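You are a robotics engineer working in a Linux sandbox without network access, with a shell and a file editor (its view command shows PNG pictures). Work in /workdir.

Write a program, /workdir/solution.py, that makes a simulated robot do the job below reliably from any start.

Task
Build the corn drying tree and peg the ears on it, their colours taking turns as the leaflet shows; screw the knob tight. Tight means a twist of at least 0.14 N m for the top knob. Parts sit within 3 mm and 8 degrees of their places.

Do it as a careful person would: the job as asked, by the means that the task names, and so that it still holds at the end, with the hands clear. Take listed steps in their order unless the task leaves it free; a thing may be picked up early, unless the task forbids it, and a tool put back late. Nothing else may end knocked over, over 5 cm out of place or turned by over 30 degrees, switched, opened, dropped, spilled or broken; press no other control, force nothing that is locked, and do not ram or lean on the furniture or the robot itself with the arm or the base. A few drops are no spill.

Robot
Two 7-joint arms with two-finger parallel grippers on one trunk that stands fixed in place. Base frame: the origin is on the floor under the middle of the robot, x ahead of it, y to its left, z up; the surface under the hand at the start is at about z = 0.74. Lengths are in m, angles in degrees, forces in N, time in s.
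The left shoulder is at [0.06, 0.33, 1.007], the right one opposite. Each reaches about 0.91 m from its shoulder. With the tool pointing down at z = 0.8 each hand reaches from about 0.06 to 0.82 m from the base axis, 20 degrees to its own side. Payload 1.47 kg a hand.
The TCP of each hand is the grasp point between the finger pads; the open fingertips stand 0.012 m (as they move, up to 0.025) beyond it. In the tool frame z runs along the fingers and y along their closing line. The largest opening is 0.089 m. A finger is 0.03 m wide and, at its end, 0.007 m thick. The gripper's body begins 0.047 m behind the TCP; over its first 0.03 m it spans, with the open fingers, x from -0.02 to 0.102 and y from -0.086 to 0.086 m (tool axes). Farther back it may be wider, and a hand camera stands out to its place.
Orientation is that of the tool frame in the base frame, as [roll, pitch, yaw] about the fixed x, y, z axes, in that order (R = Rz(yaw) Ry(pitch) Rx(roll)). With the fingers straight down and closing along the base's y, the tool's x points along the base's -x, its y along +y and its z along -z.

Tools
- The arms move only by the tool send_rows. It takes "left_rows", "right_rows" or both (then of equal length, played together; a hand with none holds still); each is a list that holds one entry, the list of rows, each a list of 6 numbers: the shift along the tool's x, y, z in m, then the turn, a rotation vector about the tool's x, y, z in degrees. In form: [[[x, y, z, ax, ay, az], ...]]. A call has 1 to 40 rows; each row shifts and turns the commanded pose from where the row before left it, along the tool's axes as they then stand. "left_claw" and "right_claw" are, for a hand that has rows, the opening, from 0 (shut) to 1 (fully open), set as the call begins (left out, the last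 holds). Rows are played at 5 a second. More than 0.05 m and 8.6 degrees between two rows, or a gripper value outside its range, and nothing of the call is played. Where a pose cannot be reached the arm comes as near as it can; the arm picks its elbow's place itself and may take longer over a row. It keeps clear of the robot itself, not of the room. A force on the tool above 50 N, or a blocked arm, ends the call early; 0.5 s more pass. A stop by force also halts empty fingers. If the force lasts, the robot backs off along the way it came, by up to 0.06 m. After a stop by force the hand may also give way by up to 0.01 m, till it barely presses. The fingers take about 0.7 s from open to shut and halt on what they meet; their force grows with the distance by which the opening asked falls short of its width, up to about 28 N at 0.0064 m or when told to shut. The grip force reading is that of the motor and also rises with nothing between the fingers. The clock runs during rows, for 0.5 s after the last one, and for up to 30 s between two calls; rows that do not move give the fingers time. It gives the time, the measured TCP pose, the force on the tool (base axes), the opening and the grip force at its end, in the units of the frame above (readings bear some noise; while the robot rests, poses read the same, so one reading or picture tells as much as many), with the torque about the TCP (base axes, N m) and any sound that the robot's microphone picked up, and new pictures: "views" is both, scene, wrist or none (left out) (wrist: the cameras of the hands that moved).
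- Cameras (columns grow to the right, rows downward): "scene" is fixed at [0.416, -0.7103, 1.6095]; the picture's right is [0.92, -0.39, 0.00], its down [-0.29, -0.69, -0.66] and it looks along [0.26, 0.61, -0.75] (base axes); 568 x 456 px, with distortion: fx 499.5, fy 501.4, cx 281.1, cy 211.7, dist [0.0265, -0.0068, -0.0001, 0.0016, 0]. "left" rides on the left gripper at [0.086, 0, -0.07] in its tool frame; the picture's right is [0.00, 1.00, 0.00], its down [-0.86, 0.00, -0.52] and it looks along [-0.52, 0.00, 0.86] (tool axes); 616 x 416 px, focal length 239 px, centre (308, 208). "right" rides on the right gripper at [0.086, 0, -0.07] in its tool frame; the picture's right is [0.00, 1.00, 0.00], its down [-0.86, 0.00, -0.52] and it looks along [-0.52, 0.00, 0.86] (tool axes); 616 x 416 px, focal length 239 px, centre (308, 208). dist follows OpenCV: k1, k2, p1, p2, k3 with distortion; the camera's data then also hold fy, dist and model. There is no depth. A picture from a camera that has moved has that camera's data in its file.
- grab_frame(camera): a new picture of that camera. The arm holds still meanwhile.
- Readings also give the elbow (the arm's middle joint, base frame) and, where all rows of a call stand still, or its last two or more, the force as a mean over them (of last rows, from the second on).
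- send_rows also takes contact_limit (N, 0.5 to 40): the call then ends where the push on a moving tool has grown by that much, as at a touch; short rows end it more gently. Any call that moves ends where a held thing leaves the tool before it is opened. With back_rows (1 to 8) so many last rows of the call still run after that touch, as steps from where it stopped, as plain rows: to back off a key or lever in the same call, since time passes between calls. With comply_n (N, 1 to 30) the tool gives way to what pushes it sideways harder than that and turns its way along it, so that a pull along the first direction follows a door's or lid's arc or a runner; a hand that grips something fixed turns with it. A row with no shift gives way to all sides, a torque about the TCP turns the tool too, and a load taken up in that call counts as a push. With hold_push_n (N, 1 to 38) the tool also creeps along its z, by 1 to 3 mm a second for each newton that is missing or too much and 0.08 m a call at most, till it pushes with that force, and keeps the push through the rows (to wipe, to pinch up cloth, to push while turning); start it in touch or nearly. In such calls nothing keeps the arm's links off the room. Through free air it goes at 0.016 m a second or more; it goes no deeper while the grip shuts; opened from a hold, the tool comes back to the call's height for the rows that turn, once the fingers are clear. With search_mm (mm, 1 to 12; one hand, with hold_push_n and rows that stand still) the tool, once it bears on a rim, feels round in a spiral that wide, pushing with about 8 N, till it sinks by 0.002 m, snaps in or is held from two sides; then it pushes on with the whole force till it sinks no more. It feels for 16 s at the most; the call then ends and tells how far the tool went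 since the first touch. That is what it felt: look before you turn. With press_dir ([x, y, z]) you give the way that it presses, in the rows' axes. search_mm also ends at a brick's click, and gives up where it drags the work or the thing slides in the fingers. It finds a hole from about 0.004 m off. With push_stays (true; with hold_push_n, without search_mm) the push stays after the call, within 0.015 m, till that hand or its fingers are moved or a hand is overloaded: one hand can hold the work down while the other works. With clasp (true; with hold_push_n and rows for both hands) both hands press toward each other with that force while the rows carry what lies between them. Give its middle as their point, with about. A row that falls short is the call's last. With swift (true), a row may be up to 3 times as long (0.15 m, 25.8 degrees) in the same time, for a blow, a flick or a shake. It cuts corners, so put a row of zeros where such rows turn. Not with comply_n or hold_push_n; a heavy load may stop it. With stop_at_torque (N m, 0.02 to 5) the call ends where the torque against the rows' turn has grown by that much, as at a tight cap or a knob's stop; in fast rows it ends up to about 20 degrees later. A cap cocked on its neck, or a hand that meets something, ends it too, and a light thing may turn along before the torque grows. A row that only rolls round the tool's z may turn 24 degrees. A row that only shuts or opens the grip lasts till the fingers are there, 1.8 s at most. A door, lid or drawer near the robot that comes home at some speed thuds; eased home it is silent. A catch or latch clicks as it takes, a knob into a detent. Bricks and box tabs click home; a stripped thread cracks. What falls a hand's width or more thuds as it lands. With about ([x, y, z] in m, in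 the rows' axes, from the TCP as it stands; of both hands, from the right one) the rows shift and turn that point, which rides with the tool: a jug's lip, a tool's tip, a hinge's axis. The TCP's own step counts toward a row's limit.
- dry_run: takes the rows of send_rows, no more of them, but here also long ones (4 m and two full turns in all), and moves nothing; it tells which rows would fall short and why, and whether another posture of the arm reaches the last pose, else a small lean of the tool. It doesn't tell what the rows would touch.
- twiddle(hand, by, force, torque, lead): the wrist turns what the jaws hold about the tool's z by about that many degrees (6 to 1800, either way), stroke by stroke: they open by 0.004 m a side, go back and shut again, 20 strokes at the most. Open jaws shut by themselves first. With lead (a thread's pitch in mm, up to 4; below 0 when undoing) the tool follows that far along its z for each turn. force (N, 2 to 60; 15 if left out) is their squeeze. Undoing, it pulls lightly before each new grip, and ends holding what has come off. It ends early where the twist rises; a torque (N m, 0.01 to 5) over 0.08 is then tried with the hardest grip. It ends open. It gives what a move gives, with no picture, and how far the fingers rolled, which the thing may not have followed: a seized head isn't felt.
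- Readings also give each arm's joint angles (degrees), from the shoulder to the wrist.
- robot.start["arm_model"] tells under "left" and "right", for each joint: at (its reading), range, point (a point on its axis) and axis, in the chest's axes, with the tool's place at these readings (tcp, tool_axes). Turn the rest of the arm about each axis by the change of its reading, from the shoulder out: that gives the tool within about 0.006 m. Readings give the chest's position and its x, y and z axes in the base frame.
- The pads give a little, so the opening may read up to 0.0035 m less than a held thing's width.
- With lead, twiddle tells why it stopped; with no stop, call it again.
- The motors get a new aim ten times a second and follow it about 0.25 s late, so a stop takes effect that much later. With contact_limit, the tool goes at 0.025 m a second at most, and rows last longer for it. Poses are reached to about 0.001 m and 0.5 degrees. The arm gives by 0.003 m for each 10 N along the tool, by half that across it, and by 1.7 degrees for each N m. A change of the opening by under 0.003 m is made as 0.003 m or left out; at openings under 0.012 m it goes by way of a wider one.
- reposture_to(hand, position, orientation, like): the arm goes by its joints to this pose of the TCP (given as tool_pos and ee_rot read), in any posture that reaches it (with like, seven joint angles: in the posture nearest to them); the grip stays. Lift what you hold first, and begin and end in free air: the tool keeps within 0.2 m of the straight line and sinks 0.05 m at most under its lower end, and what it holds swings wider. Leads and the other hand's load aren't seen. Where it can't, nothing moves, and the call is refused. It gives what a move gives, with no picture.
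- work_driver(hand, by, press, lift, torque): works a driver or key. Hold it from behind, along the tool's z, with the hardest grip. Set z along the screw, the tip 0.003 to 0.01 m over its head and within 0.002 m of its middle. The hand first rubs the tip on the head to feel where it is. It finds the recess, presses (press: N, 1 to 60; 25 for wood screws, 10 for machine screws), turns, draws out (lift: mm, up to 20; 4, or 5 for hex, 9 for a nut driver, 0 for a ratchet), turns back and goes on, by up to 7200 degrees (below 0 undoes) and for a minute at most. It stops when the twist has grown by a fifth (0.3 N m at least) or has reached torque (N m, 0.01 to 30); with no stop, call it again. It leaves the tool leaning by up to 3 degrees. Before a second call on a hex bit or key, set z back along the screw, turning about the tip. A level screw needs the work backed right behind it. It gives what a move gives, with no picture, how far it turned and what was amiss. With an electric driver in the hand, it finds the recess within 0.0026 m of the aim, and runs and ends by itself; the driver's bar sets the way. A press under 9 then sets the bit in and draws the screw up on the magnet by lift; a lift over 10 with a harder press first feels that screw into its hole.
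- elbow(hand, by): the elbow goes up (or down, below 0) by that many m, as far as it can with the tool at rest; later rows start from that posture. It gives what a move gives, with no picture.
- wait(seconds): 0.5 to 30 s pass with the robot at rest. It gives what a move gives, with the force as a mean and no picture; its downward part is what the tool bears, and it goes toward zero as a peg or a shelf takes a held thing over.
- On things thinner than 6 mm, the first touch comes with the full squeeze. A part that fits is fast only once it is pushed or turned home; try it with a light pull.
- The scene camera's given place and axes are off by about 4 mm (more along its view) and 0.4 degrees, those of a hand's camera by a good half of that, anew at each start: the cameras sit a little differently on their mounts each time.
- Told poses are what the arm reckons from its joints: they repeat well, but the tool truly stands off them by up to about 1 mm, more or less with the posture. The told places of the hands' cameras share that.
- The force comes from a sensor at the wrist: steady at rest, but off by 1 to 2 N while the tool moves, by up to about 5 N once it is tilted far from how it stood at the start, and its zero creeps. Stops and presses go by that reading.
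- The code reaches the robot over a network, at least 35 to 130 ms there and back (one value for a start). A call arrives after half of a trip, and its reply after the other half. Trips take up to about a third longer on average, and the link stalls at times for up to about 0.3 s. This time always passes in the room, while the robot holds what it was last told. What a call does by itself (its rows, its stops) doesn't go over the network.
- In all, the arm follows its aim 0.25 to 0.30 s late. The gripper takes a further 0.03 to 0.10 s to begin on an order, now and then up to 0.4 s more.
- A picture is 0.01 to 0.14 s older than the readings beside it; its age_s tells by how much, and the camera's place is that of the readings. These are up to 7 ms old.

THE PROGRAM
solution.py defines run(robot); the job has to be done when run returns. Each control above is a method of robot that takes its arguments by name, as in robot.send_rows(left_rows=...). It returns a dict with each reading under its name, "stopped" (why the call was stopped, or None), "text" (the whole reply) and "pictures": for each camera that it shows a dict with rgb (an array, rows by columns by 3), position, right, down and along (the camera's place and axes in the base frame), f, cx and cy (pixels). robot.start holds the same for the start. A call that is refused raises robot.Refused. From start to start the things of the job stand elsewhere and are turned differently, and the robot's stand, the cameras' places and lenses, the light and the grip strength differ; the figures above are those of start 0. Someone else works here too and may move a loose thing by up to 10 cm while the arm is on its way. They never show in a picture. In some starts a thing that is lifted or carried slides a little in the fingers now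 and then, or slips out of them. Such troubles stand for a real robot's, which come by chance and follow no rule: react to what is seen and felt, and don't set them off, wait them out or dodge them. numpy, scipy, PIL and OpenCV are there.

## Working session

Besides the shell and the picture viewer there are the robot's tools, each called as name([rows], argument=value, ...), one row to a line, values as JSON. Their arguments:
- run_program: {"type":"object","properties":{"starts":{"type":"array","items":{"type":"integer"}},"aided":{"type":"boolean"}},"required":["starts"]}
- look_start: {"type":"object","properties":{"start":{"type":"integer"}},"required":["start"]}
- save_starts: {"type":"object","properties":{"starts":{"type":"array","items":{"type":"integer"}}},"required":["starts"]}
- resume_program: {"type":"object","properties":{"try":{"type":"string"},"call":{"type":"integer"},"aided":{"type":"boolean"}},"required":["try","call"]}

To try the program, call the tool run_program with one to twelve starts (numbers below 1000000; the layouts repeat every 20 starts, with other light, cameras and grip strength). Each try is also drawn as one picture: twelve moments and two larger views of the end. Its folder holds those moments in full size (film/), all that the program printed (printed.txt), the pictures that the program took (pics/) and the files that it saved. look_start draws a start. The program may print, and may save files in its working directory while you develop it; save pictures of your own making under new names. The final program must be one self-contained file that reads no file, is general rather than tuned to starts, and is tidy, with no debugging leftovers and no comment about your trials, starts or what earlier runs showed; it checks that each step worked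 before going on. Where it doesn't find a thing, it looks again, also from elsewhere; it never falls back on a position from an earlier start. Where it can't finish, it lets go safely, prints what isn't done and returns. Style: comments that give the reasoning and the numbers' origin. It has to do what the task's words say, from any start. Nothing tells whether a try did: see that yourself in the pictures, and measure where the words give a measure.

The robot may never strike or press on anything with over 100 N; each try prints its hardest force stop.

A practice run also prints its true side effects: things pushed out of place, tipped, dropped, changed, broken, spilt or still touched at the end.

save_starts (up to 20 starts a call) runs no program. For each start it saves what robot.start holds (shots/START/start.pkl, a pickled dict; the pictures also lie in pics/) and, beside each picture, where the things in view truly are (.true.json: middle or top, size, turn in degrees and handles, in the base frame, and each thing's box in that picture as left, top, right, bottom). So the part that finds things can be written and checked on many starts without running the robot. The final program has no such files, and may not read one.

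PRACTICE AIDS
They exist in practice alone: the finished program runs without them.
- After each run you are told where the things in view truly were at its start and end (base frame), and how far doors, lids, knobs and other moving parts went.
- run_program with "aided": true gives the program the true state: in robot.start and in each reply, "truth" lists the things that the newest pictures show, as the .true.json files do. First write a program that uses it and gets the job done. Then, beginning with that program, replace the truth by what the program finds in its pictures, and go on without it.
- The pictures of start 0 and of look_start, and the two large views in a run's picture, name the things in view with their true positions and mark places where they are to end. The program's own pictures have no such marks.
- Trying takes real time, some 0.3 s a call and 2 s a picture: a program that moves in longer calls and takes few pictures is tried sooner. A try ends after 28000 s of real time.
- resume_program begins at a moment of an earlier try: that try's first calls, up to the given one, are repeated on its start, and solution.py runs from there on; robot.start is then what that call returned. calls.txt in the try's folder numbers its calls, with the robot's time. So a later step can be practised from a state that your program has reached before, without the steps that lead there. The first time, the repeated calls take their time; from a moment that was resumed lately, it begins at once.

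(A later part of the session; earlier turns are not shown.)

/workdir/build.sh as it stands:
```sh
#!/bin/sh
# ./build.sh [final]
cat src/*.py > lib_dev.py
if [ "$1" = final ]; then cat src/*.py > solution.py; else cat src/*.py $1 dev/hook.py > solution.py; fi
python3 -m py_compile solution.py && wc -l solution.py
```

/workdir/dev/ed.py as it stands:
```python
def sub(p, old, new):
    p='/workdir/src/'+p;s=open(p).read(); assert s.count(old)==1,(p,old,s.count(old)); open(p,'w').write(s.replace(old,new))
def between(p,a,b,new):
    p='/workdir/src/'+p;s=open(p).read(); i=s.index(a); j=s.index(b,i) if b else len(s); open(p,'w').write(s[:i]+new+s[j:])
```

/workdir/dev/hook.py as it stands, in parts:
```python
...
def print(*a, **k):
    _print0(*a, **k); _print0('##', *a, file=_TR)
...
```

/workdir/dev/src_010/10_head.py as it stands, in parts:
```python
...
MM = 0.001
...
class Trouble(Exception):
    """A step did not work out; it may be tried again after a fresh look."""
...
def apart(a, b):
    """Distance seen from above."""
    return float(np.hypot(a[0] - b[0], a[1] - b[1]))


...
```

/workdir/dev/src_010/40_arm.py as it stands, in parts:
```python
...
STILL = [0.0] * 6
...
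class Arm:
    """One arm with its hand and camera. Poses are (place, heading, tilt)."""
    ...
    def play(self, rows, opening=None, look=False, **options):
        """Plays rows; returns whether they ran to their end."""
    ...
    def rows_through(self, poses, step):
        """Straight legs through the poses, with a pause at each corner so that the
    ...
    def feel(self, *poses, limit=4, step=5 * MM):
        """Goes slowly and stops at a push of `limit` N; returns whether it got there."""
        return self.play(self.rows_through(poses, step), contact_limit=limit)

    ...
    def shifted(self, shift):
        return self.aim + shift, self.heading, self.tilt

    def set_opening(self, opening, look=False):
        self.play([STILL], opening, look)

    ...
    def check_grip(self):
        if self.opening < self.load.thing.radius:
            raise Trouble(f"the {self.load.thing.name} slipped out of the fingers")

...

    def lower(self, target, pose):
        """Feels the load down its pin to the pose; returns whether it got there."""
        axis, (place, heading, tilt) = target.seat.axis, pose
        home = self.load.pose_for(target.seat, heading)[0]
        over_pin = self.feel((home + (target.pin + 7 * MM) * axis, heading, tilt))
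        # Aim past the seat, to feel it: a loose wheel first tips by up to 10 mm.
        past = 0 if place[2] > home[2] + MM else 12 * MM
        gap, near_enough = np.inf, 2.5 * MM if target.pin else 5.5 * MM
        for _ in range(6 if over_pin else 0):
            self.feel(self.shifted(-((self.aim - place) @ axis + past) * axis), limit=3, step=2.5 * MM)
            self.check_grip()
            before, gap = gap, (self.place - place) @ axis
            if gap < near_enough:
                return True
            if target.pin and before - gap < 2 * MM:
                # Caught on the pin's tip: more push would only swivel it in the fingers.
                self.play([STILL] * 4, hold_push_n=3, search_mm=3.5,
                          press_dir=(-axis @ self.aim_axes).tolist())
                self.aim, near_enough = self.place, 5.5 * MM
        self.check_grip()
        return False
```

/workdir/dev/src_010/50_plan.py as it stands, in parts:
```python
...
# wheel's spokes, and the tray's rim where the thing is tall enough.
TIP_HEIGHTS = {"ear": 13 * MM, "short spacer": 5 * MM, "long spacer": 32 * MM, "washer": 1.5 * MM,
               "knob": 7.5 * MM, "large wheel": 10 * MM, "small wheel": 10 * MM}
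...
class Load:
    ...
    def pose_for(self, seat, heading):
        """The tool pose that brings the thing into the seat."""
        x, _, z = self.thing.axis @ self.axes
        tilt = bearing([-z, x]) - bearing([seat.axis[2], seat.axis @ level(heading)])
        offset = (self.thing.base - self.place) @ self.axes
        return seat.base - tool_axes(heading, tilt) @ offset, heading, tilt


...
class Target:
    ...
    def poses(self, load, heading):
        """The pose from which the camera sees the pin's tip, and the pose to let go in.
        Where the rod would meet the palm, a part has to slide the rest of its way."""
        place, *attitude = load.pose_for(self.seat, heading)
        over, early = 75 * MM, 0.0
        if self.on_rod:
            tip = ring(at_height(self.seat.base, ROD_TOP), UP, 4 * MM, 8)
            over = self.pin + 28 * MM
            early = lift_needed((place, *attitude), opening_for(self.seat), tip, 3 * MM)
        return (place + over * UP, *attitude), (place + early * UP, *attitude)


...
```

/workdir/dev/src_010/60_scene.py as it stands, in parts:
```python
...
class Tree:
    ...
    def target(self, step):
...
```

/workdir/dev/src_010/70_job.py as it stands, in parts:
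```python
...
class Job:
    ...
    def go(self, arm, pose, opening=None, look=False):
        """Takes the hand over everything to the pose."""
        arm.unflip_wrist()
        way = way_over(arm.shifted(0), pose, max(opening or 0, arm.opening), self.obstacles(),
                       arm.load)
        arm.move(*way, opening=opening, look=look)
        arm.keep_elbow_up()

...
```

View /workdir/runs/010_start35/film.png

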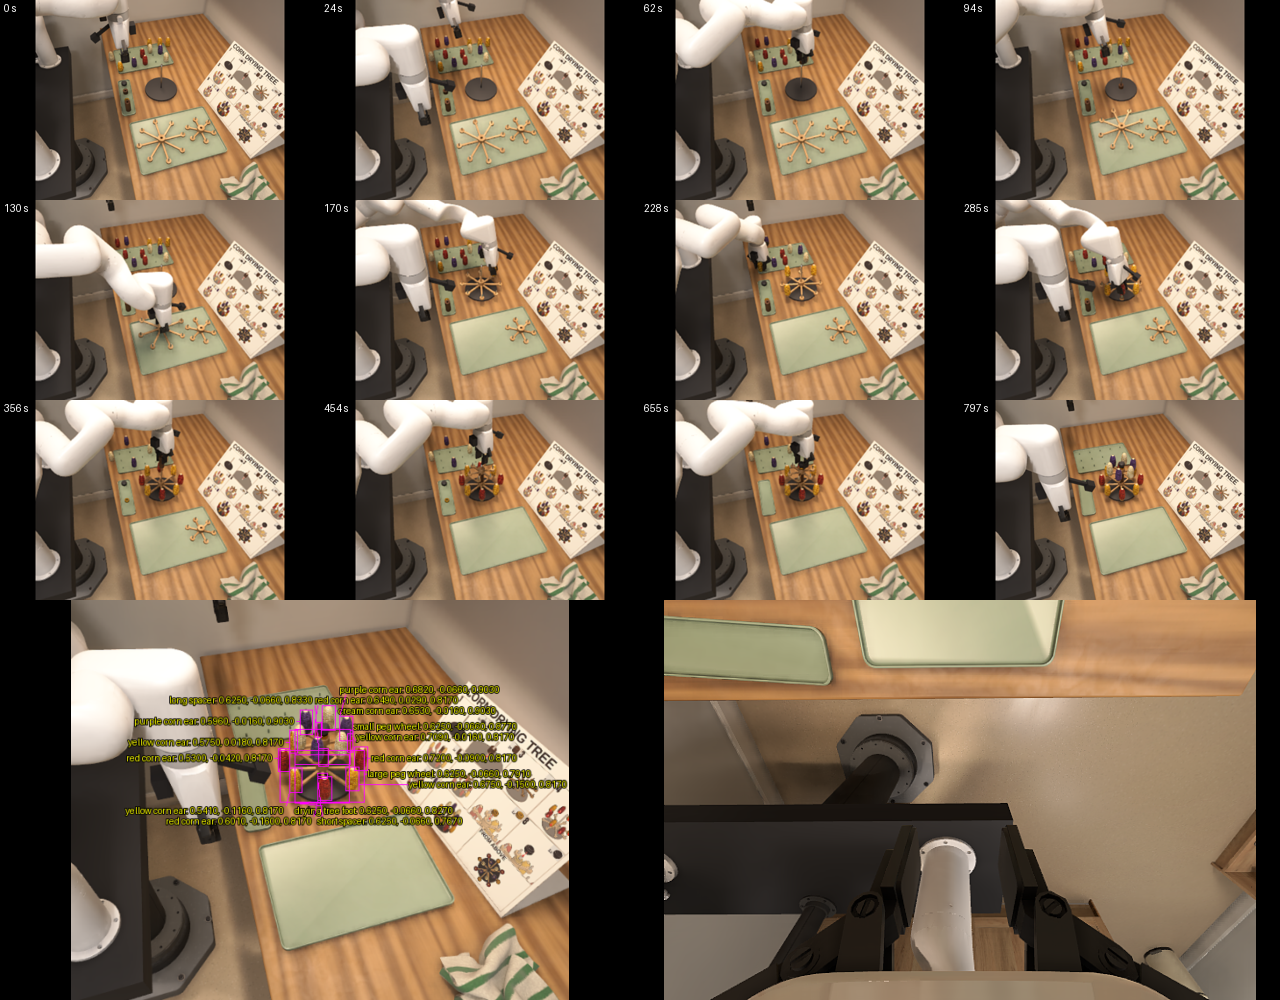

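```bash
cd /workdir && grep "thud" runs/010_start*/trace.txt | cut -c10-110; python3 - <<'E'
import glob,re
for d in sorted(glob.glob('/workdir/runs/010_start*')):
    n=0;name=None
    for l in open(d+'/trace.txt'):
        m=re.search(r'fit exactly (.*?) \[',l)
        if m: name=m[1]
        if 'lower' in l and 'stopped' in l: n+=1
        if 'put/set_opening' in l:
            if n>5: print(d[-2:],name,n,l.split()[0])
            n=0
E
cat dev/tr.sh dev/around.sh
```

```text
start32/trace.txt:123.8 r insist/add/put/set_opening [653.8 -39.9 870.7] h30 t12 w35.2 F[ 0.  -0.1  0
start34/trace.txt:95.3 l insist/add/put/set_opening [589.2  16.  870.9] h-30 t0 w35.5 F[0.2 0.1 0. ] 
start35/trace.txt:77.3 r insist/add/put/set_opening [625.5 -65.1 871.7] h30 t0 w35.2 F[ 0.2 -0.1  0. 
start35/trace.txt:90.7 r line_up/travel/go/move [ 571.8 -244.5  922.1] h12 t0 w0.0 F[-0.3  0.2  0.1] 
start38/trace.txt:90.8 r insist/add/put/set_opening [ 591.2 -131.5  871.9] h20 t-0 w35.2 F[0.  0.5 0.
start42/trace.txt:77.5 r insist/add/put/set_opening [571.2 -32.7 870.6] h30 t0 w35.6 F[ 0.1  0.4 -0.1
start47/trace.txt:74.7 l insist/add/put/set_opening [562.   93.6 871.3] h-30 t-1 w35.3 F[-0.2 -0.2  0
start51/trace.txt:76.7 r insist/add/put/set_opening [ 573.6 -119.8  871.4] h20 t1 w35.3 F[-0.1 -0.4  
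start59/trace.txt:92.6 r insist/add/put/set_opening [653.4 -60.  871.4] h20 t-0 w35.5 F[ 0.1  0.2 -0.
32 short spacer 9 123.8
33 long spacer 10 376.9
33 small wheel 7 421.3
35 long spacer 14 429.3
59 small wheel 11 392.7
#!/bin/sh
# compact trace: tr.sh run from to
d=$(ls -d /workdir/runs/$(echo $1 | sed 's/_/_start/')); awk -v a=${2:-0} -v b=${3:-99999} '/^[0-9]/{t=$1} t>=a&&t<=b' $d/trace.txt | grep -v "place_exactly.* n[2-9]" | sed -e 's#/travel/go/move##; s#insist/##; s#do/##; s/  */ /g; s/\[ /[/g; s/, /,/g; s/stopped in row \([0-9]*\) (.* hand): the force on the tool changed.*/TOUCH/; s/ Tz[-0-9.]*//' | cut -c1-${4:-170}
#!/bin/sh
# around.sh run pattern nth before after [width]
d=$(ls -d /workdir/runs/$(echo $1 | sed 's/_/_start/')); n=$(grep -n "$2" $d/trace.txt | sed -n "${3}p" | cut -d: -f1)
sed -n "$((n>$4?n-$4:1)),$((n+$5))p" $d/trace.txt | sed -e 's#/travel/go/move##; s#insist/##; s#add/##; s#work/##; s/  */ /g; s/\[ /[/g; s/, /,/g; s/stopped in row \([0-9]*\) (.* hand): the force on the tool changed.*/TOUCH/; s/ Tz[-0-9.]*//' | cut -c1-${6:-150}
```

```bash
cd /workdir && f() { dev/tr.sh $1 $2 $3 400 | sed -e 's/ q\[[^]]*\] e\[[^]]*\]//; s#add/put/##; s/stopped in row [0-9]* ([a-z]* hand): //' | cut -c1-170; }; f 010_32 70 128; echo; f 010_35 345 432
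```

```text
70.7 r add/pick/set_opening [447.4 -8.9 776.7] h85 t12 w25.3 F[0.1 -0.1 0.3] 
74.0 r line_up [653.6 -39.9 974.6] h30 t12 w25.3 F[0. -0.2 0. ] PIC11 
 fit exactly short spacer [654.9 -39.2 941.2] d[-0.6 -0.5 -0.7] ax[0.9 -0.2] yaw-55.0 s0.94 n1
 fit track foot [656.3 -38.8 740. ] d[0.1 -0.4 0. ] ax[0. 0.] yaw0.0 s0.98 n1
75.6 r lower/feel [654.2 -39.7 954.4] h30 t13 w25.3 F[0. -0.4 -0.1] 
77.6 r lower/feel [654. -39.9 944.5] h30 t13 w25.3 F[0.2 -0.2 0. ] TOUCH
78.7 r lower/feel [654. -39.9 944.6] h30 t13 w25.3 F[-0.4 -0.3 0.4] TOUCH
82.9 r lower [654. -40.2 931.2] h30 t13 w25.3 F[-2. -1.4 4.9] the right tool went since the first touch: [-0.0002,-0.0004,-0.0135] | it sank and bears again,or is held fr
84.0 r lower/feel [653.6 -40.4 931. ] h30 t13 w25.3 F[0.1 -0.2 -0.2] TOUCH
86.5 r lower/feel [653.7 -39.8 911.9] h30 t13 w25.3 F[0. -0.3 0. ] TOUCH
87.9 r lower/feel [653.8 -40. 907.3] h30 t13 w25.3 F[-0.4 -0.3 0.2] TOUCH
89.0 r lower/feel [653.6 -39.8 906.4] h30 t13 w25.3 F[-0.3 -0.4 0.2] TOUCH
101.6 r lower [653.8 -39.8 866.7] h30 t13 w25.3 F[-2.7 -1.5 4.1] 
104.6 r move [654.3 -39.6 973.8] h30 t13 w25.3 F[0.1 -0.2 -0.1] 
106.0 r line_up [654.5 -39.3 973.2] h30 t13 w25.3 F[0.2 -0.1 0. ] PIC12 
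 fit exactly short spacer [655.9 -38.6 939.5] d[-0.3 -0.1 -0.3] ax[0.4 -0.6] yaw-55.4 s0.91 n1
 fit track foot [656.4 -38.6 740. ] d[0.1 0.2 0. ] ax[0. 0.] yaw0.0 s0.95 n1
107.7 r lower/feel [655.2 -38.9 953.6] h30 t13 w25.3 F[0. -0.2 0. ] 
109.5 r lower/feel [655.2 -39.3 944.5] h30 t13 w25.3 F[-0.6 -0.5 0.5] TOUCH
110.6 r lower/feel [655.2 -39.1 944.6] h30 t13 w25.3 F[0.1 -0.2 0.2] TOUCH
121.0 r lower [654. -40.1 884. ] h30 t12 w25.3 F[0.1 -0.2 0. ] the right tool went since the first touch: [-0.001,-0.0009,-0.0608]
122.8 r lower/feel [653.8 -39.9 870.7] h30 t12 w25.3 F[0.1 0. 0.1] 
123.8 r set_opening [653.8 -39.9 870.7] h30 t12 w35.2 F[0. -0.1 0.1] heard: thud
125.6 r withdraw/move [653.7 -41.6 961.8] h30 t12 w35.2 F[0.1 -0.2 0. ] PIC13 
 fit confirm short spacer [656.5 -39. 757.3] d[0.1 -0.5 0.3] ax[-0.3 -0.4] yaw-0.0 s0.79 n1

347.4 r add/pick/reach_down/feel [434.5 -153.4 800. ] h45 t0 w36.0 F[-0.5 0. 0.1] 
348.6 r add/pick/set_opening [434.4 -153.4 799.9] h45 t0 w25.2 F[-0.5 -0.2 0.2] 
351.8 r line_up [624.5 -65.4 997.9] h30 t-0 w25.2 F[-0.3 -0.6 -0.2] PIC47 
 fit exactly long spacer [623.6 -65.6 941.4] d[-0.6 -0.2 -0.5] ax[0.5 -0. ] yaw-15.2 s0.97 n1
 fit track large wheel [624.5 -64.7 776.4] d[0.2 0.6 -0.6] ax[-0.2 0.1] yaw31.1 s0.93 n1
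353.5 r lower/feel [625.5 -64.3 977.3] h30 t0 w25.2 F[-0.7 -0.5 -0.5] 
356.4 r lower/feel [625.3 -64.6 954.4] h30 t0 w25.2 F[-0.4 -0.2 -0.1] TOUCH
359.9 r lower/feel [625.2 -64.8 924.4] h30 t0 w25.2 F[-0.3 -1. -0.3] TOUCH
362.0 r lower/feel [625.5 -64.5 911.8] h30 t0 w25.2 F[-0.7 -0.8 -0.8] TOUCH
363.2 r lower/feel [625.4 -64.7 909.2] h30 t0 w25.2 F[-0.6 -1. -0.6] TOUCH
364.8 r lower/feel [625.3 -64.8 901.5] h30 t0 w25.2 F[-0.3 -1.2 -0.4] TOUCH
365.9 r lower/feel [625.8 -64.9 901.9] h30 t0 w25.2 F[-0.8 -0.6 -0.5] TOUCH
387.8 r lower [623.8 -65.6 867.7] h29 t2 w25.2 F[5.5 1.4 0.1] the right tool went since the first touch: [-0.0016,-0.0009,0.0]
391.4 r move [624.4 -64.4 996.8] h30 t-0 w25.2 F[-0.3 -0.3 -0.5] 
392.9 r line_up [624. -64.8 997.2] h30 t-0 w25.2 F[-0.3 -0.1 -0.4] PIC48 
 fit exactly long spacer [624. -64.9 940.1] d[0.9 0.3 -0.7] ax[1.1 0.8] yaw-14.9 s0.95 n1
 fit track large wheel [624.3 -64.8 776.4] d[-0.1 -0.1 -0.6] ax[-0.3 0.2] yaw31.2 s0.93 n1
394.6 r lower/feel [622.4 -65.4 976.8] h30 t1 w25.2 F[-0.2 0.1 -0.8] 
398.1 r lower/feel [622.4 -66.1 945.3] h30 t1 w25.2 F[0.6 -0.2 -0.3] TOUCH
399.6 r lower/feel [622.3 -66.1 939.9] h30 t1 w25.2 F[1.1 -0.4 -0.7] TOUCH
401.1 r lower/feel [622.5 -66.6 936.3] h30 t1 w25.2 F[1.4 0. -0.8] TOUCH
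402.5 r lower/feel [622.5 -66.2 932.8] h30 t1 w25.2 F[1.2 -0.1 -1. ] TOUCH
404.1 r lower/feel [622.4 -66.3 925.9] h30 t2 w25.2 F[3.8 0.1 -1.7] TOUCH
405.4 r lower/feel [622.6 -66.4 923.9] h30 t1 w25.2 F[1.3 -0.2 -1.2] TOUCH
407.8 r move [622. -65.3 999.5] h30 t1 w25.2 F[-0.2 -0.3 -0.5] 
409.3 r line_up [622.1 -65.1 999.3] h30 t1 w25.2 F[-0.1 -0.2 -0.4] PIC49 
 fit exactly long spacer [624. -63.9 942.3] d[0.7 0.4 0.1] ax[-1. -0.6] yaw-14.9 s0.98 n1
 fit track large wheel [624.2 -64.7 776.4] d[-0.1 0.1 -0.6] ax[-0.2 -0. ] yaw31.1 s0.93 n1
411.0 r lower/feel [622.3 -64.6 978.2] h30 t0 w25.2 F[-0.1 -0.1 -0.1] 
412.9 r lower/feel [623.2 -64.8 968.5] h30 t-0 w25.2 F[-0.3 -0.3 -0.5] TOUCH
414.0 r lower/feel [622.8 -64.9 968.7] h30 t-0 w25.2 F[0.1 -0.3 -0.1] TOUCH
425.2 r lower [623. -66. 898.1] h30 t-0 w25.2 F[-0.2 -0.1 -0.2] the right tool went since the first touch: [0.0001,-0.0008,-0.057]
428.1 r lower/feel [623.4 -66.1 870.5] h30 t-0 w25.2 F[-0.2 -0.5 -0.2] 
429.3 r set_opening [623.3 -66.1 870.7] h30 t-0 w35.2 F[0. -0.4 0. ] 
431.2 r withdraw/move [623.4 -65.8 958.4] h30 t-0 w35.2 F[-0.4 -0.3 -0.5] PIC50 
 fit confirm long spacer [624.5 -64.8 803.2] d[0.4 -0. 0.2] ax[0.1 -0.6] yaw31.1 s0.81 n1
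```

```bash
cd /workdir && cat > dev/f.sh <<'E'
#!/bin/sh
/workdir/dev/tr.sh $1 $2 $3 600 | sed -e 's/ q\[[^]]*\] e\[[^]]*\]//; s#add/put/##; s/stopped in row [0-9]* ([a-z]* hand): //' | cut -c1-${4:-150}
E
chmod +x dev/f.sh; dev/around.sh 010_47 "##" 1 6 1; dev/f.sh 010_35 80 94; dev/f.sh 010_59 340 394 | head -24
```

```text
316.1 l travel/rest/go/move [459.5 350.4 1029.8] h0 t-0 w35.3 F[0.1 -0.2 0.1] q[4,-15,-6,122,-2,73,-2] e[4,34,130] 
319.6 r pick [669.7 -261.1 847.2] h15 t12 w42.5 F[0. 0.4 0.5] q[20,28,-15,104,14,38,-18] e[24,-28,124] PIC41 
 fit place_exactly small wheel [671.3 -259.6 744. ] d[-0.4 -0.1 0. ] ax[0. 0.] yaw29.8 s0.96 n1
323.3 r pick/reach_down/feel [669.3 -260.3 781.3] h15 t12 w42.5 F[-0.1 0.3 0.5] q[19,35,-14,105,19,30,-22] e[26,-27,122] 
324.5 r pick/set_opening [669.2 -260.1 781.5] h15 t12 w0.0 F[0. 0.2 0.5] q[19,35,-14,105,19,30,-22] e[26,-27,122] 
325.7 r pick/set_opening [669.2 -260.1 781.4] h15 t12 w41.9 F[0. 0.2 0.4] q[19,35,-14,105,19,30,-22] e[26,-27,122] 
## Mishap: the fingers did not close on the small wheel
329.0 r look_around [539.5 -69.7 1029.3] h0 t10 w88.7 F[-0.2 0.3 0.4] q[45,6,-16,102,-4,64,31] e[13,-28,129] PIC42 
83.2 r pick [538.6 -359.2 844.9] h0 t0 w42.3 F[-0.2 0. 0. ] PIC11 
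 fit place_exactly large wheel [538. -359.1 744. ] d[0.5 -0.3 0. ] ax[0. 0.] yaw0.2 s0.97 n1
86.9 r add/pick/reach_down/feel [539.1 -359.2 779.1] h0 t0 w42.3 F[-0.1 -0.1 0.2] 
88.5 r add/pick/set_opening [538.8 -359.1 779.1] h0 t0 w32.0 F[-0.1 0. 0. ] 
90.7 r line_up [571.8 -244.5 922.1] h12 t0 w0.0 F[-0.3 0.2 0.1] PIC12 heard: thud | the held thing left the tool; the commanded pose is now the measur
## Mishap: the right hand was stopped: the held thing left the tool; the commanded pose is now the measured one
94.0 r look_around [539.9 -70. 1029.4] h0 t10 w88.7 F[0.1 0.2 -0.1] PIC13 
341.1 r lower/feel [652.9 -60.1 870.9] h20 t0 w25.3 F[0. 0.3 -0.2] 
342.2 r set_opening [652.9 -60.1 871.4] h20 t1 w35.5 F[0.1 0.1 0. ] 
344.0 r withdraw/move [652.6 -59.7 958.9] h20 t1 w35.5 F[0.3 0. -0.3] PIC43 
 fit confirm long spacer [653.8 -58.2 803.3] d[1.6 1.5 0.3] ax[-0.9 -1.6] yaw34.2 s0.73 n1
348.2 r pick [768.3 -408.7 848.2] h-15 t12 w42.2 F[0.2 0.4 -0.3] PIC44 
 fit place_exactly small wheel [770.3 -409.2 744. ] d[-0.4 0.3 0. ] ax[0. 0.] yaw30.0 s0.95 n1
352.1 r add/pick/reach_down/feel [768.5 -408.5 782.3] h-15 t12 w42.2 F[0.1 0.4 -0.1] 
353.1 r add/pick/set_opening [768.4 -408.5 782.4] h-15 t12 w30.7 F[0.2 0.6 -0.1] 
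357.2 r line_up [649.8 -60.5 980.7] h19 t12 w30.7 F[0.3 0.4 -1.2] PIC45 
 fit exactly small wheel [651.1 -59.8 936.5] d[-0.6 -0. -5.8] ax[1.2 0.2] yaw64.2 s0.76 n1
 fit exactly small wheel [651.2 -59.9 935.7] d[0.2 0.1 -0.3] ax[0.2 -0.2] yaw64.3 s0.84 n1
 fit track large wheel [652. -59.4 776.5] d[-0.2 0.3 -0.5] ax[-0.1 -0.3] yaw34.3 s0.82 n1
358.9 r lower/feel [650. -60.3 966.3] h19 t12 w30.7 F[0.4 0.4 -1.1] 
361.5 r lower/feel [650.8 -60.6 946.9] h19 t12 w30.7 F[1.4 -0.1 -1.5] TOUCH
363.0 r lower/feel [650.8 -60.7 942.4] h19 t12 w30.7 F[1.7 -0.2 -1.6] TOUCH
364.5 r lower/feel [650.8 -60.5 938.1] h19 t12 w30.7 F[2.4 -0.8 -1.2] TOUCH
365.9 r lower/feel [650.7 -60.8 934.4] h19 t12 w30.7 F[2.4 -0.5 -1.7] TOUCH
367.2 r lower/feel [651.1 -60.6 930.1] h19 t12 w30.7 F[2.2 -0.1 -1.7] TOUCH
369.1 r lower/feel [651.2 -60.7 919.5] h19 t12 w30.7 F[4.1 -0.4 -2.4] TOUCH
371.4 r move [650.2 -59.3 988.4] h19 t12 w30.7 F[0.3 0.5 -1.3] 
372.8 r line_up [650.1 -59.5 987.6] h19 t12 w30.7 F[0.3 0.4 -1.3] PIC46 
 fit exactly small wheel [651.9 -58.7 942.6] d[0.5 0.1 0. ] ax[-0.8 -0.5] yaw64.2 s0.80 n1
 fit exactly small wheel [651.9 -58.7 942.6] d[-0. -0.1 0. ] ax[-0.9 -0.6] yaw64.2 s0.80 n1
 fit track large wheel [652. -59.5 776.6] d[-0. -0.1 -0.4] ax[-0.1 -0.3] yaw34.3 s0.81 n1
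```

```bash
cd /workdir/dev && python3 - <<'E'
from ed import *
between('40_arm.py','    def lower(self',None,'''    def lower(self, target, pose):
        """Feels the load down its pin to the pose; returns whether it can be let go."""
        axis, (place, heading, tilt) = target.seat.axis, pose
        home = self.load.pose_for(target.seat, heading)[0]
        over_pin = self.feel((home + (target.pin + 7 * MM) * axis, heading, tilt))
        # Aim past the seat, to feel it: a loose wheel first tips by up to 10 mm.
        past = 0 if place[2] > home[2] + MM else 12 * MM
        gap, threaded, searched = np.inf, False, False
        for _ in range(6 if over_pin else 0):
            # Once on the rod, a bore binds with some 3 N for each 0.5 mm that the hand is off.
            self.feel(self.shifted(-((self.aim - place) @ axis + past) * axis),
                      limit=7 if threaded and target.on_rod else 3, step=2.5 * MM)
            self.check_grip()
            before, gap = gap, (self.place - place) @ axis
            threaded = (self.place - home) @ axis < target.pin - 10 * MM
            if gap < (5.5 * MM if searched or not target.pin else 2.5 * MM):
                return True
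            if before - gap < 2 * MM:
                if threaded or not target.pin:
                    break
                # Caught on the pin's tip, where more push would only swivel it in the fingers.
                self.play([STILL] * 4, hold_push_n=3, search_mm=3.5,
                          press_dir=(-axis @ self.aim_axes).tolist())
                self.aim, searched = self.place, True
        self.check_grip()
        return threaded         # then it finds its own way down


''')
sub('50_plan.py','"short spacer": 5 * MM','"short spacer": 8 * MM')
sub('50_plan.py','tip, 3 * MM)','tip, 2 * MM)')
E
cat > drop.py <<'E'


# ---- dev: open the fingers on the way, to practise the recovery ----
_move0 = Arm.move; _rng = []; _dropped = Counter()
P_DROP = dict(ear=0.25)
def _move1(s, *poses, step=0.04, **o):
    import sys
    if not _rng: _rng.append(np.random.default_rng(int(abs(s.robot.start['left_tool_pos'][0]) * 1e4)))
    r = _rng[0]; f = sys._getframe(1); names = []
    while f: names.append(f.f_code.co_name); f = f.f_back
    if s.load and names[0] == 'go' and 'set_down' not in names and apart(s.place, poses[-1][0]) > 0.05 \
            and _dropped[s.load.thing.name] < (2 if s.load.thing.kind == 'ear' else 1) and r.random() < P_DROP.get(s.load.thing.kind, 0):
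        rows = s.rows_through(poses, step); k = r.integers(2, len(rows) + 1); _dropped[s.load.thing.name] += 1
        s.play(rows[:k]); s.play(rows[k:k + 2] + [STILL], s.opening + 4 * MM); print('DROP', s.load.thing.name, s.place.round(2), s.reply['time']); s.set_opening(0)
        raise Trouble('dev drop')
    return _move0(s, *poses, step=step, **o)
Arm.move = _move1
TRIES = 3
E
cd .. && ./build.sh dev/drop.py
```

```text
1584 solution.py
```

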